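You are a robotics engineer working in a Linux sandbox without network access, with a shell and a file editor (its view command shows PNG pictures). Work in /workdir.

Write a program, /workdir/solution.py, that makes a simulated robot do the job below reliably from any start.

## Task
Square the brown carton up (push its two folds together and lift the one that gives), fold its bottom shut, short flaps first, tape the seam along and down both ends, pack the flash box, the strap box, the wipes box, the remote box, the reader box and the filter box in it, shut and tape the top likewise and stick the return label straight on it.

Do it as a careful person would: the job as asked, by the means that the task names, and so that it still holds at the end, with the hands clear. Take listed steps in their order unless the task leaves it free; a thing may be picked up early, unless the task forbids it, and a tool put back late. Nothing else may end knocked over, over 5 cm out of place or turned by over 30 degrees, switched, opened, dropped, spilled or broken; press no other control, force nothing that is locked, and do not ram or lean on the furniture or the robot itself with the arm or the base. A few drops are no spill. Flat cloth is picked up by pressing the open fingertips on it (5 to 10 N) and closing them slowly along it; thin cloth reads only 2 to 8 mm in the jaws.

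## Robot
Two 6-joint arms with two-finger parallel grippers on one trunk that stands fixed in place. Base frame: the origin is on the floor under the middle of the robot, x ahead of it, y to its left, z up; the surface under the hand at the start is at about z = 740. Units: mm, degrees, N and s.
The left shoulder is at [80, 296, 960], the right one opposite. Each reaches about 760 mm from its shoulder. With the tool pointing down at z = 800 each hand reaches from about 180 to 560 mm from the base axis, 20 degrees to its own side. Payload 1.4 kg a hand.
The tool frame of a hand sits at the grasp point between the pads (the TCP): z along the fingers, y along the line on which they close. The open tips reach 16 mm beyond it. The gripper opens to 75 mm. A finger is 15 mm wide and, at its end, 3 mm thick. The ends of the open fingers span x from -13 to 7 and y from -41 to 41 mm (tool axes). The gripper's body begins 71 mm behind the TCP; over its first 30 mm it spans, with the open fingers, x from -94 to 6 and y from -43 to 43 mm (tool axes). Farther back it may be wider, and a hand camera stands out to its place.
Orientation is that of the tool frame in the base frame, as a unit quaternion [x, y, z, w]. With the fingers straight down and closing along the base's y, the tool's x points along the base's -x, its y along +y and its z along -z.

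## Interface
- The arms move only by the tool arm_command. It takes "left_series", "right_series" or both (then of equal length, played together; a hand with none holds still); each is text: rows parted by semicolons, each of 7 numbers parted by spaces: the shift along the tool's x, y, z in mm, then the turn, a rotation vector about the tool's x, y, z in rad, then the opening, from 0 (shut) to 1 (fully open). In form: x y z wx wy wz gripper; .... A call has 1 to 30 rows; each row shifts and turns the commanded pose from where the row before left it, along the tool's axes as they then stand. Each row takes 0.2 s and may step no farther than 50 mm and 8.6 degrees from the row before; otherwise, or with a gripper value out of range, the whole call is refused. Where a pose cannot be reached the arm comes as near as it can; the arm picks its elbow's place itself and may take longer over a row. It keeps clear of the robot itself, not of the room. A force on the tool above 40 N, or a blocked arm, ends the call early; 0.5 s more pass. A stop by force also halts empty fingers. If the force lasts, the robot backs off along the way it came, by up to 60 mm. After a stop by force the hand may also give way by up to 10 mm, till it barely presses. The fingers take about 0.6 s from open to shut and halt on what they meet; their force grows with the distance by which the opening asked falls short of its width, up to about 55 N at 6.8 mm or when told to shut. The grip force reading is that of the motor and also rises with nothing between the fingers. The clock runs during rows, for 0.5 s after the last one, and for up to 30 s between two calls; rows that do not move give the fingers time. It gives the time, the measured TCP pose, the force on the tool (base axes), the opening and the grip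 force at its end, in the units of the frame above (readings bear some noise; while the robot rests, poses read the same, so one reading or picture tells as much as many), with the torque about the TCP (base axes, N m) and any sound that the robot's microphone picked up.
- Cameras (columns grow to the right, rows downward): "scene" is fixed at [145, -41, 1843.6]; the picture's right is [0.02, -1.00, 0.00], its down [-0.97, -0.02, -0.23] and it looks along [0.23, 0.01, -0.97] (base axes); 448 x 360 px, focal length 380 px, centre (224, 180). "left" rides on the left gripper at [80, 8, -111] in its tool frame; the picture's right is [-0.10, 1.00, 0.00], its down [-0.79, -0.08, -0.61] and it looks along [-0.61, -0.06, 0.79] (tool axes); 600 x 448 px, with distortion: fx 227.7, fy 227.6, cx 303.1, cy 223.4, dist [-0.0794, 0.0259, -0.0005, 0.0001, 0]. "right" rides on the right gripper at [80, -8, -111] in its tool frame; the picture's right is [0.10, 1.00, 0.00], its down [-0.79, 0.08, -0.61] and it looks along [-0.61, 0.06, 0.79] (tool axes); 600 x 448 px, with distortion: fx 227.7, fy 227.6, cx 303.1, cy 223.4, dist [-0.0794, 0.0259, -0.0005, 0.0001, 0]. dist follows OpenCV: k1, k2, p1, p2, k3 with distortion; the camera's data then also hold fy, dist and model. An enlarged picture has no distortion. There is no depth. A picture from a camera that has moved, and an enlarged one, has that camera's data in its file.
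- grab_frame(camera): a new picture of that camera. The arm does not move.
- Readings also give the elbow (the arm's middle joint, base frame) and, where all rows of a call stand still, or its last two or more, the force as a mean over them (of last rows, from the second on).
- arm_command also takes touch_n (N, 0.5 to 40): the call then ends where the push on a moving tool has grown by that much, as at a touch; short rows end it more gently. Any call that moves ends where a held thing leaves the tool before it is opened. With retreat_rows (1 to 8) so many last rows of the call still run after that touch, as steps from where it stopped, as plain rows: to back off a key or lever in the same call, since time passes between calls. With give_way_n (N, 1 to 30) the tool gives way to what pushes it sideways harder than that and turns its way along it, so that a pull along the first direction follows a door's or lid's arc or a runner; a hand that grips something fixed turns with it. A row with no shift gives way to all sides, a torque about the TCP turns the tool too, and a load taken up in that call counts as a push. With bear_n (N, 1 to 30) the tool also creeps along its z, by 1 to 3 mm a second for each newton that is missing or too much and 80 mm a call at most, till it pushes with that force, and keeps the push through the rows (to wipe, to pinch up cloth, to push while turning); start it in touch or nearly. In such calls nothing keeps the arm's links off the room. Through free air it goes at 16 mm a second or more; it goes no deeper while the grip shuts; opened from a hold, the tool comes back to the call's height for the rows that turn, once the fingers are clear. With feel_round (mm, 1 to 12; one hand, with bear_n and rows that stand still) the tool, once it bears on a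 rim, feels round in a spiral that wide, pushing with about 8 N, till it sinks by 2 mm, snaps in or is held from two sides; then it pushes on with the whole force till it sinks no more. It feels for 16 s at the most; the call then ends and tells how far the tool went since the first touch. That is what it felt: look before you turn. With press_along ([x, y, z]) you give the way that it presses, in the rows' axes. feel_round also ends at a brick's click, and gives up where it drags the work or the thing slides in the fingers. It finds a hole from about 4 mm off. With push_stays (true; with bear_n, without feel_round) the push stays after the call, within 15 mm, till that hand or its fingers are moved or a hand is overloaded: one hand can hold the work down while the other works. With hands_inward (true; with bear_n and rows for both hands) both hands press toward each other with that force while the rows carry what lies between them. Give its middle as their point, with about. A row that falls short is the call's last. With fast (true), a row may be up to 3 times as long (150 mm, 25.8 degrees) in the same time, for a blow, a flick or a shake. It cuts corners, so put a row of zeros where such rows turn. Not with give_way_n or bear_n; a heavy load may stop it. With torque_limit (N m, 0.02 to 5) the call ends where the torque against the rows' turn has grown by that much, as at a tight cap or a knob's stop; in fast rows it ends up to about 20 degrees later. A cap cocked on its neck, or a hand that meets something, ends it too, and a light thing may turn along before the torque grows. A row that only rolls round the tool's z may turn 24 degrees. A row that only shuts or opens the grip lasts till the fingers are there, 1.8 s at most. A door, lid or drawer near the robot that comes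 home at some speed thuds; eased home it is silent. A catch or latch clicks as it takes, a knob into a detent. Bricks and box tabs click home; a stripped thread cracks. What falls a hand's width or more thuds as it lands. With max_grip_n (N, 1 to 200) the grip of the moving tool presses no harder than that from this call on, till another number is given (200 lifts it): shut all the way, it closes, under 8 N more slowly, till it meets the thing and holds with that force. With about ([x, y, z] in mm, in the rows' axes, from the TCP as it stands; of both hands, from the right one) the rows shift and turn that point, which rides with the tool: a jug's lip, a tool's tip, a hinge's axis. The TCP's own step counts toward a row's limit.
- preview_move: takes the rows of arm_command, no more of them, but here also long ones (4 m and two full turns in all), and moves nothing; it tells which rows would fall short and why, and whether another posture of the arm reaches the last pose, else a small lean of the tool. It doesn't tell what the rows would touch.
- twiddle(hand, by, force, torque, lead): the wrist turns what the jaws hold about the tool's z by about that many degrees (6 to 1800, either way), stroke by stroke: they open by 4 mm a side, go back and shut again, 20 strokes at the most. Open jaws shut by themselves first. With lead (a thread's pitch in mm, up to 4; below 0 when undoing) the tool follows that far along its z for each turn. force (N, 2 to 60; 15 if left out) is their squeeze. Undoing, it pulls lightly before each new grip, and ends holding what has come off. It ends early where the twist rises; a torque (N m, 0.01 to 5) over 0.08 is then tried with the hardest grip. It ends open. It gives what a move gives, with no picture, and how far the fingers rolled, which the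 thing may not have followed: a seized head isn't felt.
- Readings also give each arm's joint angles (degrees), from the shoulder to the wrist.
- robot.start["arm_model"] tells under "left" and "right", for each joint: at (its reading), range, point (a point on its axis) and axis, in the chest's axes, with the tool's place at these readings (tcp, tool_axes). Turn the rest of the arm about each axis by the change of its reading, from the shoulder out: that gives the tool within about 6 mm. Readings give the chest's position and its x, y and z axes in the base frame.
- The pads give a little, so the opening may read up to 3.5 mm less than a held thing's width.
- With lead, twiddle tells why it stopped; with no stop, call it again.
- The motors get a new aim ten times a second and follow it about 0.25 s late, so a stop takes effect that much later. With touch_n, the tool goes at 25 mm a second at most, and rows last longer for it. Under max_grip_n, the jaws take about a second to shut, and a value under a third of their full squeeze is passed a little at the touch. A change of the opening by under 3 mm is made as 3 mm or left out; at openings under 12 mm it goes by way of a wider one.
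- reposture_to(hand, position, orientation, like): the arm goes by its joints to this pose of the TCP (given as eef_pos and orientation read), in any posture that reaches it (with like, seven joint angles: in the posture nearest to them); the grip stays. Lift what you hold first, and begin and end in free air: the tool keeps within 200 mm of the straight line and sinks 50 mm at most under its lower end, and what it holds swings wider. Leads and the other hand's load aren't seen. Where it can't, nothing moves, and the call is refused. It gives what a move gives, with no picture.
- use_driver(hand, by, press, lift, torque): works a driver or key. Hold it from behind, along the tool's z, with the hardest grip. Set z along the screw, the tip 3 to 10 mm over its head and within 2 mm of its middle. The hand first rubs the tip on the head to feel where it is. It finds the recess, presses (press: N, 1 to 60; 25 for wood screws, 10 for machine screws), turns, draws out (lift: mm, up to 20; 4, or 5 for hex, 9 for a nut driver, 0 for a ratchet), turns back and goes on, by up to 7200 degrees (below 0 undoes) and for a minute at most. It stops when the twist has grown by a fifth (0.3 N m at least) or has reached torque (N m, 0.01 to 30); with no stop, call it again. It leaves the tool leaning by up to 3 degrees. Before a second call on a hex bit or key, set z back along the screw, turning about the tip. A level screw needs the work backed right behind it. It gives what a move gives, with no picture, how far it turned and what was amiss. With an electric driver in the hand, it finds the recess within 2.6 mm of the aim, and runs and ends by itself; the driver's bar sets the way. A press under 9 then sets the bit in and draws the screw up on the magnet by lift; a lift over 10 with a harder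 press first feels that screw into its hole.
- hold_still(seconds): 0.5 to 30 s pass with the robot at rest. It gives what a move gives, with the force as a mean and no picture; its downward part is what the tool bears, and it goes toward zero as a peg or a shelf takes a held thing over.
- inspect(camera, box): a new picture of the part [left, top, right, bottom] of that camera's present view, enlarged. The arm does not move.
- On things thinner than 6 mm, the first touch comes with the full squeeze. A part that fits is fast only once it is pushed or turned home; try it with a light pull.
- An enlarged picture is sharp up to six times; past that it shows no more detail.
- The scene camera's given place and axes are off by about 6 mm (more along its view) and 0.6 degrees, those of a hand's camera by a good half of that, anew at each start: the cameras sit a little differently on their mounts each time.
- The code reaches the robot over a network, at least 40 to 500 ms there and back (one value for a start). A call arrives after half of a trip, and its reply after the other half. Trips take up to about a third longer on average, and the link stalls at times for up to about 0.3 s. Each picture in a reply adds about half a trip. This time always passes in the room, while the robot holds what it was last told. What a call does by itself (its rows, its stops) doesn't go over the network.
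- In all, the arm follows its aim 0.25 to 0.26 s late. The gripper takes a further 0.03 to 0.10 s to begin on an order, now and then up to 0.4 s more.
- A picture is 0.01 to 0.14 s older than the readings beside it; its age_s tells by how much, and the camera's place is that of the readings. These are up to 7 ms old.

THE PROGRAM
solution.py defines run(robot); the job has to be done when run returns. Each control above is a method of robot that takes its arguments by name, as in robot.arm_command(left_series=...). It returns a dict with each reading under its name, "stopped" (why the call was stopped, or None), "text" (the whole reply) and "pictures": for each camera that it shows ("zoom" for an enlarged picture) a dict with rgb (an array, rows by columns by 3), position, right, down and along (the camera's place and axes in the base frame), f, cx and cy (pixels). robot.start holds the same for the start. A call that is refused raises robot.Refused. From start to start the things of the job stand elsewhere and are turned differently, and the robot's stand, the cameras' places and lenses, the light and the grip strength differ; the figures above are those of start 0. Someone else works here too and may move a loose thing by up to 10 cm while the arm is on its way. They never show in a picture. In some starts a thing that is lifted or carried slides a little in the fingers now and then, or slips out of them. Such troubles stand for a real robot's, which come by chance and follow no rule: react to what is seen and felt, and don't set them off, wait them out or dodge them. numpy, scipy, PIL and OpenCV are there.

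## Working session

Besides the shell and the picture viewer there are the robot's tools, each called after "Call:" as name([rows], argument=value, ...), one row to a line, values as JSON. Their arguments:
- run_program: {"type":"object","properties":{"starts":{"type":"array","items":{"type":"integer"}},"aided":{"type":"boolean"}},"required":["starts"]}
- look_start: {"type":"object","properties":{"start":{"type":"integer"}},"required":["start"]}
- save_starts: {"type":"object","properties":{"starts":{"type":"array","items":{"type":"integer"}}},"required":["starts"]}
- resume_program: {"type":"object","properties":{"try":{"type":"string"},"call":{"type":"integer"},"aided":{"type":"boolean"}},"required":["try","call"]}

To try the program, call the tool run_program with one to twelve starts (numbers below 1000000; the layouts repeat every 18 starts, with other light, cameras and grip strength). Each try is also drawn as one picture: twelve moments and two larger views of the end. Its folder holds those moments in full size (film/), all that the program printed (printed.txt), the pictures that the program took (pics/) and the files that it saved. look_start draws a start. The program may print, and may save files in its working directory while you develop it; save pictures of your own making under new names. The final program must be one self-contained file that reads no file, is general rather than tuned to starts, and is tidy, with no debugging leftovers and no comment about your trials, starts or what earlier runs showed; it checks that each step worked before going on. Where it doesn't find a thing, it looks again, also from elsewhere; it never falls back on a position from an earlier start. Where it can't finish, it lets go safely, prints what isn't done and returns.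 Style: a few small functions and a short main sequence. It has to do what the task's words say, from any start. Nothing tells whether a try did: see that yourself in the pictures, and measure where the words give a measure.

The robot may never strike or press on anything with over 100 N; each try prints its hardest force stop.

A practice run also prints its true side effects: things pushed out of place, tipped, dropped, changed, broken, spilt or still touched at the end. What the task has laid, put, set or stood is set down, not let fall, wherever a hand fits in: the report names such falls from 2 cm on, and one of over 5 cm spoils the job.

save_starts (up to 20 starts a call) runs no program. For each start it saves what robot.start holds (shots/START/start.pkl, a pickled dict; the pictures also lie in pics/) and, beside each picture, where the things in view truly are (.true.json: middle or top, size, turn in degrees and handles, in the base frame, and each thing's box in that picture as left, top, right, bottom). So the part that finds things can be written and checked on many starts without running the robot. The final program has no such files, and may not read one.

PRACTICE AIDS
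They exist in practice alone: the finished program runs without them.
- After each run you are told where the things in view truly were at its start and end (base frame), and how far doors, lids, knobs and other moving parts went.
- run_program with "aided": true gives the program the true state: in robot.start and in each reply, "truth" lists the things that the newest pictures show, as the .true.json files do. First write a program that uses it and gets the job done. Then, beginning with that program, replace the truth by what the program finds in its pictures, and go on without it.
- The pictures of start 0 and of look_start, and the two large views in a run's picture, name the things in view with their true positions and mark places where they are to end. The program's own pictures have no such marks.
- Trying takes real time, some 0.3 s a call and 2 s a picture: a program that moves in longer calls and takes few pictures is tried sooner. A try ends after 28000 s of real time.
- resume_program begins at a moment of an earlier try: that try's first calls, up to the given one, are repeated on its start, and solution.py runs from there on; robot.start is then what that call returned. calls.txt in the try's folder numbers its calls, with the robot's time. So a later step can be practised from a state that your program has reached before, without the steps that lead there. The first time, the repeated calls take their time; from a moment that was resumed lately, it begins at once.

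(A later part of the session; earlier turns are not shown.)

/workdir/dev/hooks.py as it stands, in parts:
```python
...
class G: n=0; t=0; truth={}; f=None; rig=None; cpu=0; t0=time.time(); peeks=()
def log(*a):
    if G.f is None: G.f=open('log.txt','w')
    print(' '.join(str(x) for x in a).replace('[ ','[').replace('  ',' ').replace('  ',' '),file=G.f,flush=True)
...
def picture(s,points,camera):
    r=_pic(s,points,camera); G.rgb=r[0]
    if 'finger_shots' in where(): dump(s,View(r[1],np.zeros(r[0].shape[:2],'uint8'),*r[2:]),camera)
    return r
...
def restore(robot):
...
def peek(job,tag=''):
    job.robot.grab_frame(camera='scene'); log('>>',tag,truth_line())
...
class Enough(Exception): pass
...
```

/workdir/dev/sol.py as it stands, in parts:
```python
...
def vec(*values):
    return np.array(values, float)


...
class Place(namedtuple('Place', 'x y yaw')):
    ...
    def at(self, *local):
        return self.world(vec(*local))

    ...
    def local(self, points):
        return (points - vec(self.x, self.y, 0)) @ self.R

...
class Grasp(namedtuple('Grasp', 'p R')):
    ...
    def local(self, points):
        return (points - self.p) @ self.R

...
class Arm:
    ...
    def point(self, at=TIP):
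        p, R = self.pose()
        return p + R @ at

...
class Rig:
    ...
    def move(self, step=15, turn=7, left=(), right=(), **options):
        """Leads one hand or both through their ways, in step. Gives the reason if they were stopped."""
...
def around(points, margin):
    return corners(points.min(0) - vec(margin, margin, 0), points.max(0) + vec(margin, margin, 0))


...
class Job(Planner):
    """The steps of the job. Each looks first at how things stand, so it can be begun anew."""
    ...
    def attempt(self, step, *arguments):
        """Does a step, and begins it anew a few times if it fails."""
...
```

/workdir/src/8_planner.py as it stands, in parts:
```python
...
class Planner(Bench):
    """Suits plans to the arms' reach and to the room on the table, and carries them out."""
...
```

```bash
cd /workdir; tools/sm 139; sed 's/  */ /g' runs/139_start118/log.txt | sed -n '/=== shut_top/,$p' | grep -v travel | cut -c1-220 | head -50
```

```text
== 139_start110 last: square call 353 t=716.3 cpu 72 wall 701 | 0.68 rej 34
 after turn_gun: #255 t=497.6 square l p[417.6 152.4 746.9] e[0. -0. -0.] F[-0.5 0.9 -1.7] w0.0 stopped in row 21 (right hand): the arm was blocked (hand on something 
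 after turn_gun: #255 t=497.6 square r p[415.9 -23.7 920.2] e[-0. -0. -0.] F[-0.5 -0.9 -0.9] w35.0 stopped in row 21 (right hand): the arm was blocked (hand on something 
 after turn_gun: #256 t=499.9 square l p[420.7 152.9 747.5] e[-0. 0. -0.] F[0.2 1.1 -0.8] w0.0 stopped in row 4 (right hand): the arm was blocked (hand on something 
 after turn_gun: #256 t=499.9 square r p[416.8 -24.8 920.4] e[0. 0. -0.] F[-0.5 -0.8 -0.6] w35.0 stopped in row 4 (right hand): the arm was blocked (hand on something 
 after turn_gun: #258 t=506.7 square l p[406.4 101.3 767.1] e[-0. 0. 0.] F[-0.9 0.8 0.4] w0.0 stopped in row 19 (right hand): the arm was blocked (hand on something 
 after turn_gun: #258 t=506.7 square r p[407.3 -89.5 918.3] e[0. -0. 0.] F[-0.3 -2. 0.4] w35.0 stopped in row 19 (right hand): the arm was blocked (hand on something 
 after turn_gun: FAIL expect:1682 < square:1758 < attempt:1995 the carton has not stayed square
 after turn_gun: LIMIT approach/hover/travel left -3 [-45.4 34.2 154.8 -67.3 14.4 -121. ]
== 139_start112 last: stick_label call 785 t=1506.5 cpu 102 wall 1672 | 0.95 rej 8
== 139_start114 last: stick_label call 793 t=1640.3 cpu 99 wall 1712 | 0.94 rej 7
== 139_start118 last: stick_label call 810 t=1395.3 cpu 100 wall 1673 | 1.10 rej 7
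 after shut_top: FAIL shut_long_flaps:1813 < seal:1819 < tape_top:1976 < attempt:1995 the long flaps do not shut
 after return_gun: MOVED@783 label feeder [563. -341. -28.] [566.7 -344.1 -28.2]
== 139_start119 last: prepare call 122 t=197.2 cpu 25 wall 213 | 1.08 rej 5
 after prepare: LIMIT approach/hover/travel right -48 [ 24.6 53.6 63.6 42.8 4.3 -166.3]
 after prepare: LIMIT take_gun_from_front/take/approach right -48 [ 24.7 53.2 64.3 42.5 4.3 -166.2]
 after prepare: LIMIT take_gun_from_front/take/approach right -49 [ 24.4 60.5 60.9 38.5 4.2 -166.5]
 after prepare: LIMIT turn_gun/take_gun_from_front/take right -49 [ 24.4 64.1 62.2 33.6 4.2 -166.5]
 after prepare: FAIL take:1605 < take_gun_from_front:1701 < turn_gun:1706 < attempt:1995 the tape gun is not in the jaws
 after prepare: LIMIT recover right -42 [ 25.7 64.5 61.7 33.8 6.8 -159.5]
 after prepare: LIMIT recover right -15 [ 32.7 78.2 5.3 84.1 20.3 -116.2]
 after prepare: LIMIT withdraw/rest/travel right -8 [ 30.5 74.2 12. 80.1 19.9 -113.7]
== 139_start120 last: stick_label call 852 t=1461.9 cpu 108 wall 1639 | 1.11 rej 7
 after turn_gun: FAIL do:1554 < square:1753 < attempt:1995 a hand was stopped
== 139_start121 last: stick_label call 927 t=1596.5 cpu 111 wall 1732 | 0.91 rej 5
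 after stand_up: FAIL true_up:1949 < attempt:1995 the carton is out of square
== 139_start122 last: stick_label call 788 t=1623.3 cpu 97 wall 1708 | 1.12 rej 4
== 139_start16 last: stick_label call 863 t=1594.2 cpu 107 wall 1826 | 0.99 rej 13
 after shut_top: FAIL seal:1831 < tape_top:1976 < attempt:1995 the tape has not gone on in one strip
== 139_start216 last: stick_label call 779 t=1636.5 cpu 96 wall 1768 | 0.98 rej 8
== 139_start30 last: stick_label call 798 t=1556.5 cpu 100 wall 1705 | 0.97 rej 8
 after flip_again: MOVED@401 flash box [582. 335. -1.] [578.2 363.5 -0.2]
== 139_start53 last: shut_top call 647 t=1219.1 cpu 91 wall 1339 | 1.03 rej 32
 after shut_top: FAIL shut_long_flaps:1813 < seal:1819 < tape_top:1976 < attempt:1995 the long flaps do not shut
 after shut_top: FAIL shut_long_flaps:1813 < seal:1819 < tape_top:1976 < attempt:1995 the long flaps do not shut
 after shut_top: FAIL shut_long_flaps:1813 < seal:1819 < tape_top:1976 < attempt:1995 the long flaps do not shut
 after shut_top: EXC failed:144 < shut_long_flaps:1813 < seal:1819 < tape_top:1976 < attempt:1995 hooks.Enough: the long flaps do not shut
=== shut_top call 601 t=1002.2 cpu 78 wall 1156
@602 shut_long_flaps/form/find carton [390.5 75.3 -92.8] ltf=65 lw=88 in[399. 73. 748.] -92.0
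@603 shut_long_flaps/swivel/find carton [390.5 75.3 -92.2] ltf=65 lw=88 in[399. 73. 748.] -92.0
@604 swivel/approach/find carton [389.5 75.3 -91.8] ltf=65 lw=88 in[399. 73. 748.] -92.0
@608 swivel/approach/find carton [387.5 74.3 -90.8] fbf=90 ltf=65 lw=88 rtf=91 in[399. 73. 748.] -92.0
#609 t=1012.3 shut_long_flaps/swivel/approach l p[466.7 60. 945.9] e[3.3 0.1 -6.5] F[-1.5 0.5 -0.7] w49.8 q[-19 31 76 54 42 60] 
#610 t=1015.3 shut_long_flaps/swivel/approach l p[466.9 58.2 893.1] e[3.6 -1.7 0.7] F[1. -0.2 0.6] w49.8 q[-19 32 86 42 42 60] 
#614 t=1017.9 seal/shut_long_flaps/swivel l p[466.7 59.1 891.8] e[3.4 -0.8 -0.6] F[0.5 1.4 3.5] w2.7 q[-19 32 86 41 42 60] 
#615 t=1023.8 seal/shut_long_flaps/swivel l p[492.8 136.6 891.7] e[1.9 1.3 -0.7] F[1.5 1.3 5.6] w2.7 q[-20 14 117 2 2 -2] 
#616 t=1024.9 seal/shut_long_flaps/swivel l p[492.1 135.9 891.4] e[1.2 0.7 -0.9] F[0.6 0.6 -0.2] w50.5 q[-20 14 117 2 1 -3] 
#617 t=1026.5 seal/shut_long_flaps/swivel l p[493.3 134.2 944.3] e[2.4 -1. -8.1] F[-1.6 -0.5 -0.6] w50.5 q[-20 10 109 14 1 -3] 
@617 seal/shut_long_flaps/swivel carton [450. 69.8 -22. ] 
@620 shut_long_flaps/swivel/find carton [450. 71.8 -24. ] fbf=90 ltf=65 lw=88 rtf=91 in[458. 72. 748.] -24.0
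@621 shut_long_flaps/approach/find carton [451.5 72.3 -23.2] lw=88 in[458. 72. 748.] -24.0
@627 shut_long_flaps/approach/find carton [450.5 73.3 -24.8] lbf=90 ltf=65 lw=88 rtf=91 in[458. 72. 748.] -24.0
#628 t=1041.8 seal/shut_long_flaps/approach l p[412.2 120.4 950.5] e[2.6 -2.6 -2.5] F[0.1 -0.4 0.3] w0.0 q[-29 11 97 45 -6 -7] 
#628 t=1041.8 seal/shut_long_flaps/approach r p[390. -26.3 956.7] e[1.5 -1. -1.3] F[2.1 0.4 0.1] w61.7 q[24 3 126 8 -21 58] 
#629 t=1044.5 seal/shut_long_flaps/approach l p[412.1 120.9 902.1] e[2.6 -2.1 -0.9] F[-0.4 0.3 0.2] w0.0 q[-29 13 106 34 -6 -7] 
#634 t=1049.5 tape_top/seal/shut_long_flaps l p[411.8 121.3 824.7] e[-5.1 1.6 -1.3] F[-1.5 0.6 16.4] w0.0 q[-29 21 114 19 -5 -7] 
#635 t=1051.9 tape_top/seal/shut_long_flaps r p[403.7 8.4 899.3] e[-0.7 -0.8 0.3] F[-0.7 -1.9 -0.3] w61.7 q[28 15 127 -7 -18 62] 
#636 t=1056.6 tape_top/seal/shut_long_flaps l p[411. 117.8 825.1] e[-5.8 -1.9 -0.9] F[1.3 3.4 14.8] w0.0 q[-29 20 114 19 -4 -7] 
#636 t=1056.6 tape_top/seal/shut_long_flaps r p[427.3 57.4 865.4] e[-18.3 1.7 20.9] F[-3.3 -3.6 25.9] w61.5 q[35 32 96 24 -9 60] 
FAIL shut_long_flaps:1813 < seal:1819 < tape_top:1976 < attempt:1995 the long flaps do not shut
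>> btf=62 fbf=90 lbf=90 ltf=109 lw=88 rtf=91 in[458. 72. 748.] -24.0
#638 t=1058.3 recover l p[417.3 120.5 830.3] e[6.3 2.7 5.2] F[0.2 1.1 2.3] w9.9 q[-29 20 114 19 -6 -7] 
#638 t=1058.3 recover r p[419.2 36. 862.7] e[4.2 5.6 14.1] F[-2.8 -1.7 2.4] w71.3 q[35 31 95 24 -11 61] 
#639 t=1060.9 recover l p[406.2 122.7 951. ] e[4.8 1.9 -7. ] F[0.2 -0.1 -1. ] w9.9 q[-29 12 96 47 -5 -7] 
#640 t=1063.5 recover r p[412. 20.8 978.1] e[3.3 0.2 -2.6] F[-0.2 0.4 -0.8] w71.4 q[34 25 77 51 -10 60] 
%644 form/examine/find scores [[33537], [38103], [37587], [38445]]
@644 form/examine/find carton [450.5 73.3 -23.8] bbf=90 btf=32 ltf=82 lw=88 rtf=91 in[458. 72. 748.] -24.0
%649 shut_long_flaps/form/examine scores [[33666, 71139], [37850, 45581], [37486, 52991], [38041, 70242]]
@649 shut_long_flaps/form/examine carton [451.5 72.3 -24.2] 
@651 shut_long_flaps/approach/find carton [450.5 74.3 -23.8] btf=32 lbf=90 ltf=82 lw=88 rtf=91 in[458. 72. 748.] -24.0
@657 shut_long_flaps/approach/find carton [450. 69.8 -21.8] bbf=90 btf=32 ltf=82 lw=88 rtf=91 in[458. 72. 748.] -24.0
#658 t=1097.3 seal/shut_long_flaps/approach l p[481.1 182.4 951.7] e[2.2 -0.2 -6.3] F[0.5 0.1 0.7] w0.0 q[-5 18 92 40 23 -9] 
#658 t=1097.3 seal/shut_long_flaps/approach r p[394.7 -32.3 958.2] e[1.4 -0.4 0.2] F[-2.2 0.1 0. ] w62.2 q[22 4 124 9 -24 54] 
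#659 t=1102.2 seal/shut_long_flaps/approach l p[470.4 151.6 870. ] e[5.6 4.3 -3. ] F[0.3 1.9 0. ] w0.0 q[-10 21 108 19 19 -15] 
#659 t=1102.2 seal/shut_long_flaps/approach r p[408.6 2.8 900.2] e[1.3 -0.5 1.2] F[-0.6 0.2 0.4] w62.2 q[26 17 125 -5 -22 57] 
#664 t=1107.9 tape_top/seal/shut_long_flaps l p[475.3 161.1 869.3] e[11.2 15.6 -3.7] F[0.6 3.9 1.6] w0.0 q[-10 20 108 18 17 -14] 
#664 t=1107.9 tape_top/seal/shut_long_flaps r p[434.6 47. 880.1] e[-11.1 -4.1 35.6] F[-6.2 -8.9 18. ] w62.2 q[32 32 94 26 -13 56] 
#665 t=1109.1 tape_top/seal/shut_long_flaps l p[473.6 157.7 870.9] e[5.9 2.9 -2.1] F[-1.8 0.8 0. ] w0.0 q[-10 21 108 18 19 -14] 
#665 t=1109.1 tape_top/seal/shut_long_flaps r p[436.5 53.8 842.4] e[-9.7 1.8 -2.1] F[0.4 1.2 15.3] w62.9 q[34 36 95 22 -10 57] 
#666 t=1110.9 tape_top/seal/shut_long_flaps l p[470.9 155.8 892.6] e[6.1 8.4 -6.4] F[1. 1.4 1.1] w0.0 q[-10 19 105 24 18 -14] 
#667 t=1115.8 tape_top/seal/shut_long_flaps l p[440.4 101.6 847.3] e[16.2 7.5 2.8] F[1.7 3.5 9. ] w0.0 q[-6 33 109 12 50 -31] 
#667 t=1115.8 tape_top/seal/shut_long_flaps r p[437.5 52.4 841.9] e[-8.6 0.4 -2.6] F[0. 1. 15.1] w62.9 q[34 36 95 22 -10 57] 
#668 t=1118.8 tape_top/seal/shut_long_flaps l p[429.5 88. 845.2] e[21.8 16.4 0.2] F[1.9 8.9 15.6] w0.0 q[-7 37 106 16 56 -24] 
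#669 t=1121.8 tape_top/seal/shut_long_flaps r p[430.9 10.4 929.1] e[1.8 1.2 -5.4] F[-1.1 0.1 0. ] w62.2 q[30 22 95 34 -10 54] 
@669 tape_top/seal/shut_long_flaps carton [450. 69.8 -21.8] 
?671 take/approach/find tape gun rejected [396.8 -424.8 65.6] ['0.22/0.80']
?672 approach/find/seek tape gun rejected [410.1 -427.5 71.2] ['0.21/0.88']
```

```bash
cd /workdir; cat dev/stub.py; cat dev/hooks.py; cat dev/exp.py | head -40; sed 's/  */ /g' runs/139_start53/log.txt | sed -n '/=== shut_top/,$p' | grep -v travel | grep -E '^(#|>>|FAIL|===)' | cut -c1-200 | sed -n '1,40p'; ls runs/139_start53 runs/139_start53/pics | tail -30
```

```text
import sys, traceback; sys.path.insert(0,'/workdir/dev')
import hooks, exp
def run(robot):
    try: exp.run(hooks.Spy(robot))
    except Exception: hooks.log('EXC',' < '.join(f'{f.name}:{f.lineno}' for f in traceback.extract_tb(sys.exc_info()[2])[:1:-1]),traceback.format_exc().strip().split('\n')[-1])
"""development aids: logs, saved pictures, truth"""
import pickle,sys,glob,os,time,traceback,numpy as np,cv2
import sol
from sol import *
np.set_printoptions(precision=1,suppress=True,linewidth=250)
class G: n=0; t=0; truth={}; f=None; rig=None; cpu=0; t0=time.time(); peeks=()
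def log(*a):
    if G.f is None: G.f=open('log.txt','w')
    print(' '.join(str(x) for x in a).replace('[ ','[').replace('  ',' ').replace('  ',' '),file=G.f,flush=True)
class Spy:
    def __init__(s,robot): s.robot=robot; s.start=robot.start; s.Refused=robot.Refused; s.note(robot.start)
    def note(s,r):
        G.t=r.get('t',G.t); G.last=r
        for t in r.get('truth',[]): G.truth[t['name']]=dict(t,n=G.n)
    def __getattr__(s,name):
        def f(**k):
            G.n+=1
            try: r=getattr(s.robot,name)(**k)
            except s.Refused as e: log('FAIL refused',name,where(),str(e)[:200]); raise
            s.note(r); return r
        return f
def where():
    return '/'.join([f.name for f in traceback.extract_stack() if f.filename.endswith(('sol.py','exp.py')) and f.name not in('run','play','move','go','picture','view','note','looks','<listcomp>','attempt','<lambda>','do')][-3:])
def state(rig,arms,extra=''):
    r=G.last; more={k:v for k,v in r.items() if not k.startswith(('left','right','chest','stop')) and k not in('t','text','pictures','truth')}
    more.update({k:v for k,v in r.items() if 'out of reach' in k})
    for a in arms:
        at=a.aim.at if a.aim.at.any() else TIP; p=a.point(at)
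        log(f'#{G.n} t={G.t} {where()} {a.hand[0]} p{p} e{p-a.aim.tcp-a.aim.R@at} F{a.force} w{a.width} q{a.q.round().astype(int)}',(r.get('stopped') or '')[:70],more or '',extra); more=''
_play=Rig.play
def play(s,rows,options):
    for a in rows:
        q=a.solve([w for w,_ in rows[a]])-a.offsets; m=slack(q).min(-1)
        if m.min()<0: log('LIMIT',where(),a.hand,round(m.min()),q[m.argmin()])
    r=_play(s,rows,options); state(s,rows); return r
Rig.play=play
_pic=Rig.picture
def picture(s,points,camera):
    r=_pic(s,points,camera); G.rgb=r[0]
    if 'finger_shots' in where(): dump(s,View(r[1],np.zeros(r[0].shape[:2],'uint8'),*r[2:]),camera)
    return r
Rig.picture=picture
def dump(s,v,camera):
    pickle.dump(dict(png=cv2.imencode('.png',G.rgb)[1],kinds=cv2.imencode('.png',v.kinds)[1],lens=tuple(v.lens),raw=tuple(v.given),scale=v.scale,cam=camera,where=where(),truth=dict(G.truth),n=G.n,wood=s.wood.get(camera),
        arms={h:dict(q=a.q,joints=a.joints(),width=a.width,reading=a.reading,held=a.load.balls,force=a.force) for h,a in s.arms.items()}),open(f'p{G.n:04d}_{camera}.pkl','wb'))
_view=Rig.view
def view_(s,points,camera='scene'):
    v=_view(s,points,camera); dump(s,v,camera); return v
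Rig.view=view_
def load(f):
    d=pickle.load(open(f,'rb')); d['rgb']=cv2.imdecode(d.pop('png'),1); d['lens']=Lens(*d['lens']); d['raw']=Lens(*d['raw'])
    if 'kinds' in d: d['v']=View(d['lens'],cv2.imdecode(d['kinds'],0),d['raw'],d.get('scale',(1100 if d['cam']=='scene' else 250)/d['lens'].f))
    return d
TRUE={'tray':('loan tray',90),'carton':('brown carton',90),'tape gun':('red tape gun',0),'label feeder':('return label',90)}
def true_place(name):
    k,off=TRUE.get(name,(name,90)); t=G.truth.get(k)
    return t and Place(*(t['handles'][0] if 'gun' in k else t['centre'])[:2],t['yaw']+off).moved(0,-75*(name=='carton'))
_note=Bench.note
def note(s,thing,place):
    t=true_place(thing.name); d=None if t is None else vec(place.x-t.x,place.y-t.y,wrap(place.yaw-t.yaw,180))
    log(f'@{G.n} {where()} {thing.name}',vec(*place),'' if d is None else f'off{d}'); return _note(s,thing,place)
Bench.note=note
_solve=Calibration.solve
def solve(s):
    t=time.process_time(); r=_solve(s); x=s.errors
    log('CAL %.2f'%r,len(s.sightings),len(s.misses(x)),x[:6],x[6:12],x[12:15],x[18:21],x[21:27],x[27:30],x[33:36],'cpu %.0f'%(time.process_time()-t)); return r
Calibration.solve=solve
def save(job,name):
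    G.fails=0
    job.wait(); r=job.robot; job.robot=None
    pickle.dump(dict(job=job,n=G.n,truth=G.truth,name=name,key=keyof(G.last)),open(f's_{name}.pk','wb')); job.robot=r; log(f'=== {name} call {G.n} t={G.t} cpu {time.process_time():.0f} wall {time.time()-G.t0:.0f}')
def keyof(r): return vec(r['t'],*r['left_eef_pos'],*r['right_eef_pos'])
def restore(robot):
    best=None
    for f in sorted(glob.glob('/workdir/runs/*/s_*.pk'),reverse=True):
        try: d=pickle.load(open(f,'rb'))
        except Exception: continue
        miss=norm(np.r_[d['job'].left.reading[0],d['job'].right.reading[0]]-keyof(robot.start)[1:])+(abs(d['key'][0]-robot.start['t']) if 'key' in d else .3)
        if best is None or miss<best[0]: best=miss,d,f
        if miss<.6: break
    miss,d,f=best; log('RESTORED',f,'miss %.1f'%miss); job=d['job']; job.robot=robot; G.n=d['n']; G.truth=d['truth']
    if 'key' not in d and d['name'] in('prepare','turn_gun'): job.note(FLAT,job.places['carton'].moved(0,-75))
    for a in job.arms.values():
        a.read(robot.start)
        if not hasattr(a,'held'): a.carry()
        if not hasattr(a,'unsure'): a.unsure=True
    job.heard=''
    return job,d['name']
def shots(run,start=None,cam='*'):
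    fs=glob.glob(f'/workdir/runs/{run:03d}_start{"*" if start is None else start}/p[0-9]*_{cam}.pkl')
    return sorted((load(f) for f in fs),key=lambda d:d['n'])
def montage(ims,cols=4,h=300,out='m',names=None):
    ims=[cv2.resize(i,(int(i.shape[1]*h/i.shape[0]),h),interpolation=cv2.INTER_AREA if i.shape[0]>h else cv2.INTER_CUBIC) for i in ims]; w=max(i.shape[1] for i in ims)
    m=np.zeros((h*((len(ims)+cols-1)//cols),w*min(cols,len(ims)),3),'uint8')
    for k,i in enumerate(ims):
        m[k//cols*h:k//cols*h+h,k%cols*w:k%cols*w+i.shape[1]]=i
        if names: cv2.putText(m,str(names[k]),(k%cols*w+2,k//cols*h+12),0,.4,(0,255,255))
    cv2.imwrite(f'/workdir/pics/{out}.png',m[...,::-1])
PAL=np.array([(255,0,255),(220,200,160),(140,90,50),(255,140,0),(0,130,130),(255,0,0),(0,200,0),(0,0,255),(255,255,0),(128,128,128),(0,0,0),(255,255,255),(150,210,210)],'uint8')
def start(n): return pickle.load(open(f'/workdir/shots/{n}/start.pkl','rb'))
def draw(rgb,lens,shape,k=2):
    im=cv2.resize(rgb,None,fx=k,fy=k,interpolation=cv2.INTER_CUBIC)
    for p,_ in shape: cv2.polylines(im,[cv2.convexHull((lens.project(p)*16*k-8).astype(np.int32))],True,(0,255,255),1,cv2.LINE_AA,4)
    return im
def truth_line():
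    T={k:v for k,v in G.truth.items() if v['n']>G.n-4}
    s=' '.join(''.join(w[0] for w in k.split()[2:])+'=%.0f'%v['now'] for k,v in sorted(T.items()) if 'now' in v and abs(v['now'])>2.5 and not k.endswith(('back wall','right wall')))
    c=T.get('brown carton'); i=T.get('brown carton inside')
    return s+(f" in{vec(*i['top'])} {i['yaw']}" if i else f" front{vec(*c['centre'])} {c['yaw']}" if c else '')
def note2(s,thing,place):
    if thing.name!='carton' or thing is FLAT: return note(s,thing,place)
    log(f'@{G.n} {where()} carton',vec(*place),truth_line() if 'find' in where() else ''); return _note(s,thing,place)
Bench.note=note2
_spot=Bench.spot
def spot(s,forms,views,starts,*a):
    r=_spot(s,forms,views,starts,*a)
    if starts and not r:
        p=search(views,forms[0].shape,starts); sh=placed(forms[0].shape,*p); log(f'?{G.n} {where()} {forms[0].name} rejected',vec(*p),['%.2f/%.2f'%(v.seen(sh),v.match(sh)) for v in views])
    return r
Bench.spot=spot

def peek(job,tag=''):
    job.robot.grab_frame(camera='scene'); log('>>',tag,truth_line())
def resumed(run,st,name):
    f=f'/workdir/runs/{run:03d}_start{st}/s_{name}.pk'; open('/workdir/dev/from','w').write(f); print(f'{run:03d}_start{st}',pickle.load(open(f,'rb'))['n'])

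_do=Planner.do
def do(s,*phases):
    for p in phases:
        _do(s,p)
        if any(k in [f.name for f in traceback.extract_stack()] for k in G.peeks) and not any(k in where() for k in('steer','approach')): peek(s)
Planner.do=do

def boxes_line():
    i=G.truth['brown carton inside']; P=Place(*i['top'][:2],i['yaw']).facing(G.job.places['carton'].yaw)
    return ' '.join(f"{b.name[:3]}{P.local(vec(*t['centre'])).round()}{wrap(t['yaw']+90-P.yaw,180):.0f}/{t.get('tilt')}" for b in BOXES for t in [G.truth.get(b.name)] if t and t['n']>G.n-3 and norm(P.local(vec(*t['centre']))[:2])<170)

_recover=Planner.recover
def recover(s):
    peek(s); return _recover(s)
class Enough(Exception): pass
def failed(s,why):
    G.fails=getattr(G,'fails',0)+1
    if G.fails>3: raise Enough(why)
    Exception.__init__(s,why); log('FAIL',' < '.join(f'{f.name}:{f.lineno}' for f in traceback.extract_stack()[::-1] if f.filename.endswith('sol.py')),why)
Failed.__init__=failed
Planner.recover=recover
_check=Planner.check_grasp
def check(s,hand,*near):
    a=s.arms[hand]; g=a.grasp; _check(s,hand,*near); t=G.truth.get({"label":"return label"}.get(a.held.name) or TRUE.get(a.held.name,(a.held.name,))[0]); p,R=a.grasp.pose(*a.pose()); p0,R0=g.pose(*a.pose())
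    c=vec(94,17,769) if 'gun' in a.held.name else a.held.freight.middle
    log(f'GRASP@{G.n}',a.held.name,g.local(a.grasp.p),rotvec(g.R.T@a.grasp.R),'true-was',vec(*t['centre'])-p0-R0@c,'true-now',vec(*t['centre'])-p-R@c,'tilt',t.get('tilt'),'age',G.n-t['n'])
Planner.check_grasp=check
_stays=Bench.stays
def stays(s,name,near):
    r=_stays(s,name,near)
    if not r: log(f'MOVED@{G.n}',name,true_place(name) and vec(*true_place(name)),vec(*s.places[name]))
    return r
Bench.stays=stays
View.__new__.__defaults__=(1,)
def spot2(s,forms,views,starts,*a):
    if len(forms)>1 and starts and forms[0].name=='carton':
        log(f'%{G.n} {where()} scores',[[int(v.score(placed(f.shape,*p))) for v in views] for f in forms for p in [search(views,f.shape,starts)]])
    return spot(s,forms,views,starts,*a)
Bench.spot=spot2
def ends(job,top,tag=''):
    P=job.places['carton']
    for s in -1,1:
        pts=around(P.world(corners((s*110,-75,top-70),(s*110,75,top))),10)
        job.hand_view(RIGHT,pts,P.R@(s,-.2,.7)); cv2.imwrite(f'end{G.n:04d}{tag}_{s}.png',G.rgb[...,::-1])
    job.rest(RIGHT,1)
from hooks import *
import json
def key(s): return s[1].__name__+''.join(map(str,s[2:]))
def run(robot):
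    cfg=json.load(open('/workdir/dev/cfg.json')); G.peeks=cfg.get('peeks',()); keys=[key(s) for s in STEPS]; first=0
    if robot.start['t']>0: job,name=restore(robot); first=keys.index({'pack_four':'pack3'}.get(name,name))+1
    else: job=Job(robot)
    G.job=job
    for s in STEPS[first:]:
        job.attempt(*s[1:])
        if s[1].__name__=='pack': robot.grab_frame(camera='left'); robot.grab_frame(camera='scene'); log('>> BOXES',boxes_line())
        if key(s) in('tape_bottom','tape_top') and cfg.get('ends'): ends(job,(UPRIGHT if key(s)=='tape_top' else UPSIDE_DOWN)+52.5)
        save(job,key(s))
        if key(s)==cfg['until']: break
=== shut_top call 647 t=1219.1 cpu 91 wall 1339
#655 t=1229.6 shut_long_flaps/swivel/approach l p[470.4 46.2 947.5] e[4.7 -0.4 -4.9] F[0.1 0.1 -0.3] w50.0 q[-22 32 73 54 40 60] 
#656 t=1232.8 shut_long_flaps/swivel/approach l p[469.8 45.5 896. ] e[4.1 -1.1 3.7] F[1. -0.6 0.3] w50.0 q[-22 32 84 41 40 60] 
#660 t=1236.3 seal/shut_long_flaps/swivel l p[469.5 46.2 894. ] e[3.7 -0.4 1.6] F[-0.2 0.2 1.4] w2.7 q[-22 32 84 41 39 60] 
#661 t=1242.3 seal/shut_long_flaps/swivel l p[494.9 107.4 894.3] e[4. -0.4 1.9] F[-1.5 2. 4.3] w2.7 q[-25 16 113 4 -4 -3] 
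#662 t=1243.7 seal/shut_long_flaps/swivel l p[494.3 107.4 893.7] e[3.4 -0.3 1.3] F[0. -0.6 0.9] w50.2 q[-26 16 113 4 -4 -4] 
#663 t=1245.4 seal/shut_long_flaps/swivel l p[493.8 107.9 947.9] e[2.9 0.1 -4.5] F[0.2 -0.8 -1.4] w50.2 q[-26 11 105 16 -4 -4] 
#680 t=1276.3 seal/shut_long_flaps/approach l p[413.2 90.8 952.4] e[4.4 1.9 -0.6] F[-0.5 0.3 -0.2] w0.0 q[-35 14 92 47 -10 -10] 
#680 t=1276.3 seal/shut_long_flaps/approach r p[384.3 -55. 956.2] e[-4.2 4.5 -1.8] F[-1.2 -1. -0.3] w62.4 q[19 2 128 12 -25 56] 
#681 t=1279.1 seal/shut_long_flaps/approach l p[413.8 89.9 905.3] e[5. 1. 2.3] F[-0.1 -0.3 0.1] w0.0 q[-35 16 101 36 -10 -10] 
#686 t=1285.3 tape_top/seal/shut_long_flaps l p[413.8 89. 825.7] e[-2.4 3.4 -0.3] F[-1.2 0.2 16.5] w0.0 q[-35 24 108 23 -10 -10] 
#687 t=1288.1 tape_top/seal/shut_long_flaps r p[399.2 -22.8 900.7] e[-5. 2.1 1.7] F[-0.2 -0.9 0.1] w62.4 q[24 14 129 -3 -22 60] 
#688 t=1292.9 tape_top/seal/shut_long_flaps l p[412.6 85. 826.1] e[-3.5 -0.5 0.1] F[1. 3.1 12.1] w0.0 q[-35 24 109 22 -9 -10] 
#688 t=1292.9 tape_top/seal/shut_long_flaps r p[423.1 26.5 868.2] e[-22.1 4.8 23.7] F[-3.6 -3.6 27.2] w62.0 q[31 31 98 28 -12 59] 
FAIL shut_long_flaps:1813 < seal:1819 < tape_top:1976 < attempt:1995 the long flaps do not shut
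>> btf=61 fbf=90 lbf=90 ltf=109 lw=91 in[459. 42. 748.] -24.0
#690 t=1295.2 recover l p[419.1 88.5 831.9] e[6.5 3.5 5.8] F[-0.8 0.6 1.2] w10.0 q[-35 24 107 23 -10 -9] 
#690 t=1295.2 recover r p[413.8 5.4 862.4] e[3.3 5.7 10.8] F[1.2 -0.8 2.4] w72.0 q[31 30 97 28 -13 60] 
#691 t=1298.0 recover l p[410. 88.9 956. ] e[6.9 1.1 -3.1] F[0.1 1.1 0.3] w10.0 q[-35 16 88 51 -10 -10] 
#692 t=1300.7 recover r p[401.2 -6.4 980.1] e[-3.1 3.8 -3.6] F[-1.7 -1.1 -1.5] w72.0 q[31 23 80 55 -12 59] 
#716 t=1348.5 seal/shut_long_flaps/approach l p[416.2 92.2 953.5] e[6.3 0.8 0.5] F[-0.8 0.1 0.2] w0.0 q[-34 15 91 47 -10 -9] 
#716 t=1348.5 seal/shut_long_flaps/approach r p[388. -54.5 958.7] e[-1.4 2.5 0.7] F[1.8 0.9 0.5] w61.9 q[19 2 126 13 -25 56] 
#717 t=1351.2 seal/shut_long_flaps/approach l p[415.9 91.8 905.3] e[6.1 0.4 2.3] F[-0.2 0.9 0.1] w0.0 q[-34 16 100 36 -10 -10] 
#722 t=1357.5 tape_top/seal/shut_long_flaps l p[409.4 93.2 826.7] e[-7.7 5.1 0.7] F[-2.8 0.7 15.7] w0.0 q[-34 24 108 24 -9 -9] 
#723 t=1360.3 tape_top/seal/shut_long_flaps r p[399.7 -20.4 900.2] e[-5.6 2. 1.2] F[-0.1 -1.4 0. ] w61.9 q[24 14 128 -3 -22 60] 
#724 t=1365.1 tape_top/seal/shut_long_flaps l p[408.5 89.5 827.1] e[-8.7 1.4 1.1] F[1.2 3.4 14.8] w0.0 q[-35 23 109 23 -9 -9] 
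#724 t=1365.1 tape_top/seal/shut_long_flaps r p[420.8 27.8 867.4] e[-25.4 3.6 22.9] F[-4.5 -3.7 27.2] w61.4 q[31 31 98 28 -12 59] 
FAIL shut_long_flaps:1813 < seal:1819 < tape_top:1976 < attempt:1995 the long flaps do not shut
>> btf=61 fbf=90 lbf=90 ltf=109 lw=91 rtf=90 in[459. 42. 748.] -24.0
#726 t=1367.5 recover l p[416.2 91.1 835.8] e[7.7 1.6 8.7] F[-1.7 1.1 2. ] w10.0 q[-34 23 107 24 -9 -9] 
#726 t=1367.5 recover r p[412.4 8.3 865. ] e[4.1 7.4 14.1] F[2. -0.4 3.6] w71.4 q[31 30 98 27 -14 60] 
#727 t=1370.2 recover l p[406.8 95.5 955.6] e[7.4 3.4 -4.6] F[1.4 -0.9 -0.2] w10.0 q[-34 16 88 52 -9 -9] 
#728 t=1373.0 recover r p[398.2 -4.6 979.7] e[-4. 4.3 -3.3] F[0.2 -0.7 -1.3] w71.4 q[31 22 80 55 -13 60] 
#752 t=1421.9 seal/shut_long_flaps/approach l p[412.6 91.8 951.7] e[3.7 0.4 -1.3] F[-0.9 0.7 -0.6] w0.0 q[-35 14 92 47 -10 -9] 
#752 t=1421.9 seal/shut_long_flaps/approach r p[383.7 -53.1 958.5] e[-3. 3.6 0.5] F[1.9 -0.1 0.1] w62.1 q[20 1 128 12 -24 57] 
#753 t=1424.7 seal/shut_long_flaps/approach l p[415. 91.2 905.6] e[6. -0.2 2.6] F[-0.3 -0.2 -0.2] w0.0 q[-34 16 101 36 -10 -9] 
#758 t=1431.0 tape_top/seal/shut_long_flaps l p[407.8 94.7 827.7] e[-8.5 6.7 1.7] F[-3. 0.8 18.1] w0.0 q[-34 23 109 24 -9 -9] 
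#759 t=1433.8 tape_top/seal/shut_long_flaps r p[397. -20.2 899.8] e[-5.9 2.1 0.8] F[-0.1 -0.5 0. ] w62.1 q[24 14 129 -4 -21 61] 
#760 t=1438.6 tape_top/seal/shut_long_flaps l p[407.1 91.5 827.8] e[-9.1 3.5 1.8] F[0. 3.2 14.8] w0.0 q[-35 23 109 23 -9 -8] 
#760 t=1438.6 tape_top/seal/shut_long_flaps r p[418.9 28.7 866.4] e[-25.6 4.9 21.9] F[-5.2 -5.2 27.8] w61.7 q[32 30 98 28 -11 60] 
815_zoom.json
815_zoom.png
820_scene.json
820_scene.png
827_zoom.json
827_zoom.png
828_zoom.json
828_zoom.png
832_zoom.json
832_zoom.png
833_zoom.json
833_zoom.png
836_zoom.json
836_zoom.png
839_zoom.json
839_zoom.png
840_zoom.json
840_zoom.png
844_zoom.json
844_zoom.png
845_zoom.json
845_zoom.png
846_zoom.json
846_zoom.png
850_zoom.json
850_zoom.png
851_zoom.json
851_zoom.png
852_zoom.json
852_zoom.png
```

```bash
cd /workdir; cp dev/exp.py /tmp/exp_main.py; cat > dev/exp.py <<'E'
from hooks import *
import json
def run(robot):
    job,name=restore(robot); G.job=job
    _do=Planner.do
    def do(s,*phases):
        for p in phases:
            if len(p.get('right',()))==13:
                P=s.places['carton']
                for k in range(13):
                    s.move(step=8,left=p['left'][k:k+1],right=p['right'][k:k+1]); peek(s)
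                    a=s.right; log('   tips',P.local(a.point(vec(-2,34,16))),P.local(a.point(vec(-2,-31,16))),'left',P.local(s.left.point()))
                    if k>=8:
                        for cam in 'right','left':
                            s.picture(around(P.at(0,-50,860)[None],60),cam); cv2.imwrite(f'z{k:02d}{cam}.png',G.rgb[...,::-1])
                raise Enough('x')
            _do(s,p)
    Planner.do=do
    job.attempt(Job.tape_top)
E
cat src/8_planner.py
```

```text
# ---------------------------------------------------------------- carrying plans out

def ease(lacks, usual, spreads, start=0):
    """The cost and the numbers that leave the least lacks and stray little from the usual ones."""
    if not len(usual):
        return 0, []
    found = least_squares(lambda u: np.r_[lacks(usual + u * spreads), u], np.full(len(usual), start), max_nfev=40,
                          ftol=.001)
    return found.cost, list(usual + found.x * spreads)


def usual_numbers(plan):
    return plan.__defaults__ or ()


class Planner(Bench):
    """Suits plans to the arms' reach and to the room on the table, and carries them out."""

    def strain(self, phases, thing):
        """By how much each way of a plan for a thing falls short of the joints' limits and of room."""
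        tracks, lacks, covers = {hand: [] for hand in HANDS if hand in phases[0]}, [], []
        for phase, (hand, ways) in itertools.product(phases, tracks.items()):
            ways += phase.get(hand) or ways[-1:] * max(len(phase.get(other, ())) for other in HANDS)
        for hand, ways in tracks.items():
            arm = self.arms[hand]
            q = arm.solve(ways)
            covers += balls(q, arm.base, 0)
            lacks += [9 - slack(q - arm.offsets).ravel(),
                      .4 * (8 - self.clearance(hand, q, ways[0].grip, (thing.name, *HANDS)))]
        if len(tracks) > 1:
            lacks += [.4 * (10 - ball_gaps(*covers)[:, :7].min(-1))]
        return np.maximum(np.concatenate(lacks), 0)

    def crowding(self, thing, place):
        """By how much a thing at a place would overhang the table or come too near others."""
        grid = vec(*itertools.product(np.linspace(0, 1, 5), np.linspace(0, 1, 5), (0, 1)))
        points = place.world(np.vstack([low + grid * (vec(*high) - low) for low, high in thing.solids]))
        points[:, 2] = np.maximum(points[:, 2], TABLE + 5)
        gaps = [min(block.distance(points).min() for block in blocks) for name, blocks in self.blocks.items()
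                if name not in (thing.name, 'table')]
        return np.maximum(np.r_[.4 * (10 - self.inset(points).min()), .6 * (25 - vec(*gaps))], 0)

    def suit(self, thing, plan, place):
        """How badly a plan suits a place at best, and the plan's numbers for that."""
        usual = usual_numbers(plan)
        return min(ease(lambda x: self.strain(plan(place, *x), thing), usual, 10, start) for start in (0, -1.5, 1.5))

    def station(self, thing, guesses, *plans):
        """A place for a thing, near one of the guesses, where there is room for it and for all these plans."""
        def lacks(x):
            place, numbers = Place(*x[:3]), iter(x[3:])
            strains = [self.strain(plan(place, *itertools.islice(numbers, len(usual_numbers(plan)))), thing)
                       for plan in plans]
            return np.concatenate([*strains, self.crowding(thing, place)])

        usual = [number for plan in plans for number in usual_numbers(plan)]
        starts = sorted(([*guess, *usual] for guess in guesses), key=lambda x: norm(lacks(x)))[:4]
        return Place(*min(ease(lacks, x, (60, 60, *np.full(len(x) - 2, 10))) for x in starts)[1][:3])

    def do(self, *phases):
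        for phase in phases:
            if self.move(**phase):
                raise Failed('a hand was stopped')

    def steer(self, hand, ways, axes, within):
        """Goes through ways in free air and makes up, along these axes, for what friction holds the arm back."""
        bias = ZERO
        for way in ways:
            for _ in range(4):
                self.do({hand: [way.but(bias)]})
                miss = (way.p - self.arms[hand].point(way.at)) * axes
                if norm(miss) < within:
                    break
                bias = bias + miss

    def hover(self, phase):
        for hand in HANDS:
            if hand in phase:
                self.travel(hand, *phase[hand])

    def withdraw(self, *hands):
        for hand in hands or HANDS:
            self.rest(hand, 1)

    def approach(self, forms, plan, free=HANDS):
        """Does the first two phases of a plan, anew whenever the thing has moved meanwhile. Gives the other phases."""
        thing, place = forms[0], self.find(*forms, free=free)
        for _ in range(5):
            cost, numbers = self.suit(thing, plan, place)
            hover = plan(place, *numbers)[0]
            hands = [hand for hand in HANDS if hand in hover]
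            self.hover(hover)
            before, place = place, self.find(*forms, near=hands, free=free)
            hover, down, *rest = plan(place, *numbers)
            if place.apart(before) > 25 and self.suit(thing, plan, place)[0] > cost + 15:
                break
            off = max(norm(self.arms[hand].aim.tcp - hover[hand][0].tcp) for hand in hands)
            if place.apart(before) < 25 and off < 30:
                self.do(hover)
                if not self.move(**down, touch_n=18) and self.stays(thing.name, hands):
                    return rest
                self.do(hover)
                place = self.find(*forms, near=hands, free=free)
        raise Failed(f'the {thing.name} cannot be reached')

    def take(self, hand, forms, plan, free=HANDS):
        """Picks a thing up, and notes how it sits in the jaws."""
        arm = self.arms[hand]
        shut, up = self.approach(forms, plan, free)
        way, (p, R) = arm.aim, arm.pose()
        self.do(shut)
        thing = min(forms, key=lambda form: abs(arm.width - form.freight.width))
        if abs(arm.width - thing.freight.width) > 5:
            raise Failed(f'the {thing.name} is not in the jaws')
        place = self.places[thing.name]
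        self.forget(thing.name)
        arm.carry(thing, Grasp(place.local(p) * (1, 0, 1), place.R.T @ way.R @ rot(Y, rotvec(way.R.T @ R)[1])))
        self.do(up)

    def holds(self, hand):
        arm = self.arms[hand]
        return bool(arm.held) and abs(arm.width - arm.held.freight.width) < 6

    def check_grasp(self, hand, near=()):
        """Looks whether the held thing has slid in the jaws, and notes how it sits now."""
        def model(*slide):
            return posed(solid(arm.held.shape), *arm.grasp.slid(*slide).pose(*arm.pose()))

        arm = self.arms[hand]
        views = [self.view(around(points_of(model(0, 0, 0)), 30), camera) for camera in ('scene', *(near or [hand]))]
        if not self.holds(hand):
            raise Failed(f'the {arm.held.name} has slipped out of the jaws')
        arm.carry(arm.held, arm.grasp.slid(*fit(views, model, ZERO, (4, 4, 3), 3, 3)))

    def lay(self, hand, place):
        """Sets the held thing down."""
        arm = self.arms[hand]
        thing = arm.held
        self.travel(hand, picking(hand, thing, arm.grasp, place)[0][hand][0].but(grip=0))
        self.check_grasp(hand)
        hover, down, _, _ = picking(hand, thing, arm.grasp, place)
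        way = down[hand][-1].but(grip=0)
        self.do({hand: [way.but(30 * Z), way.but(3 * Z)], 'step': 10})
        arm.carry()
        self.do({hand: [way]}, {hand: down[hand][-1:]}, {hand: down[hand][::-1] + hover[hand]})
        self.note(thing, place)

    def recover(self):
        """Eases off, lifts the hands clear, sets down what they carry and draws them back."""
        touching = {}
        for hand, arm in self.arms.items():
            if arm.held and not self.holds(hand):
                self.note(arm.held, Place(*arm.point()[:2], self.places[arm.held.name].yaw))
                arm.carry()
            if arm.aim.force.any() or self.clearance(hand, arm.joints(), arm.width) < 15:
                touching[hand] = [Way(*arm.pose(), 0 if arm.held else max(arm.width + 10, arm.aim.grip), ZERO, ZERO)]
        self.move(**touching)
        for hand, (way,) in touching.items():
            self.go(hand, way.but(25 * (Z - way.R[:, 2])), way.but(110 * Z - 25 * way.R[:, 2]))
        for hand, arm in self.arms.items():
            if arm.held and arm.held.solids:
                self.lay(hand, self.places[arm.held.name])
        self.withdraw()
```

Call:
resume_program(try="139_start53", call=647, aided=true)

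```text
start 53: the program ran to its end; ended at 1317 s after 81 calls; force stops 0; side effects: rt carton back is still touched; rt carton left top is still touched; rt carton back top is still touched; picture: runs/140_start53/film.png
truly, at the start (base frame, mm): brown carton middle [371.0, 156.0, 742.0], turned -94.0 degrees; flash box middle [522.0, 470.0, 764.0], turned -86.0 degrees; brown carton inside top [326.0, 159.0, 818.0], turned -94.0 degrees; strap box middle [529.0, 380.0, 760.0], turned -86.0 degrees; wipes box middle [318.0, 454.0, 758.0], turned -86.0 degrees; remote box middle [317.0, 364.0, 757.0], turned -86.0 degrees; reader box middle [419.0, 372.0, 755.0], turned -86.0 degrees; filter box middle [417.0, 462.0, 754.0], turned -86.0 degrees; return label middle [423.0, -415.0, 815.0], turned -67.0 degrees; brown carton back bottom flap middle [272.0, 12.0, 751.0], turned to 0.0 degrees (shut 90.0, open 0.0); brown carton back wall middle [361.0, 6.0, 751.0], turned to 178.0 degrees (shut 90.0, open 0.0); brown carton front bottom flap middle [282.0, 162.0, 742.0], turned to 0.0 degrees (shut 90.0, open 0.0); brown carton left bottom flap middle [288.0, 197.0, 748.0], turned to 0.0 degrees (shut 90.0, open 0.0); brown carton left wall middle [373.0, 191.0, 748.0], turned to 2.0 degrees (shut 90.0, open 0.0); brown carton back top flap middle [449.0, 0.0, 751.0], turned to 0.0 degrees (shut 90.0, open 0.0); brown carton front top flap middle [459.0, 150.0, 742.0], turned to 0.0 degrees (shut 90.0, open 0.0)
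truly, at the end (base frame, mm): brown carton middle [489.0, 109.0, 792.0], turned -25.0 degrees; flash box middle [395.0, 17.0, 767.0], turned 65.0 degrees; brown carton inside top [457.0, 39.0, 748.0], turned -25.0 degrees; strap box middle [424.0, 95.0, 763.0], turned 66.0 degrees; wipes box middle [425.0, 95.0, 793.0], turned 69.0 degrees; remote box middle [397.0, 18.0, 800.0], turned 63.0 degrees; reader box middle [518.0, 59.0, 758.0], turned -117.0 degrees; filter box middle [488.0, -12.0, 757.0], turned -114.0 degrees; return label middle [423.0, -415.0, 815.0], turned -67.0 degrees; brown carton back top flap middle [436.0, 1.0, 861.0], turned to 62.4 degrees (shut 90.0, open 0.0); brown carton left top flap middle [386.0, 71.0, 827.0], turned to 109.1 degrees (shut 90.0, open 0.0); brown carton left wall middle [354.0, 86.0, 792.0], turned to 91.1 degrees (shut 90.0, open 0.0); brown carton back wall middle [422.0, -29.0, 792.0], turned to 88.9 degrees (shut 90.0, open 0.0); brown carton front top flap middle [489.0, 109.0, 881.0], turned to 0.3 degrees (shut 90.0, open 0.0); brown carton left bottom flap middle [388.0, 70.0, 745.0], turned to 89.7 degrees (shut 90.0, open 0.0); brown carton front bottom flap middle [473.0, 74.0, 742.0], turned to 90.0 degrees (shut 90.0, open 0.0)
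truly, parts that move: brown carton back bottom flap turns from 90 (shut) to 0 (open) degrees: 0 at the start, 0 to 90.3 on the way, 90 at the end; brown carton back wall turns from 90 (shut) to 0 (open) degrees: 178 at the start, 45 to 178 on the way, 88.9 at the end; brown carton front bottom flap turns from 90 (shut) to 0 (open) degrees: 0 at the start, 0 to 90.4 on the way, 90 at the end; brown carton left bottom flap turns from 90 (shut) to 0 (open) degrees: 0 at the start, 0 to 143.3 on the way, 89.7 at the end; brown carton left wall turns from 90 (shut) to 0 (open) degrees: 2 at the start, 2 to 135 on the way, 91.1 at the end; brown carton back top flap turns from 90 (shut) to 0 (open) degrees: 0 at the start, -1 to 62.4 on the way, 62.4 at the end; brown carton front top flap turns from 90 (shut) to 0 (open) degrees: 0 at the start, -3 to 1.6 on the way, 0.3 at the end; brown carton left top flap turns from 90 (shut) to 0 (open) degrees: 0 at the start, -1.5 to 109.1 on the way, 109.1 at the end
```

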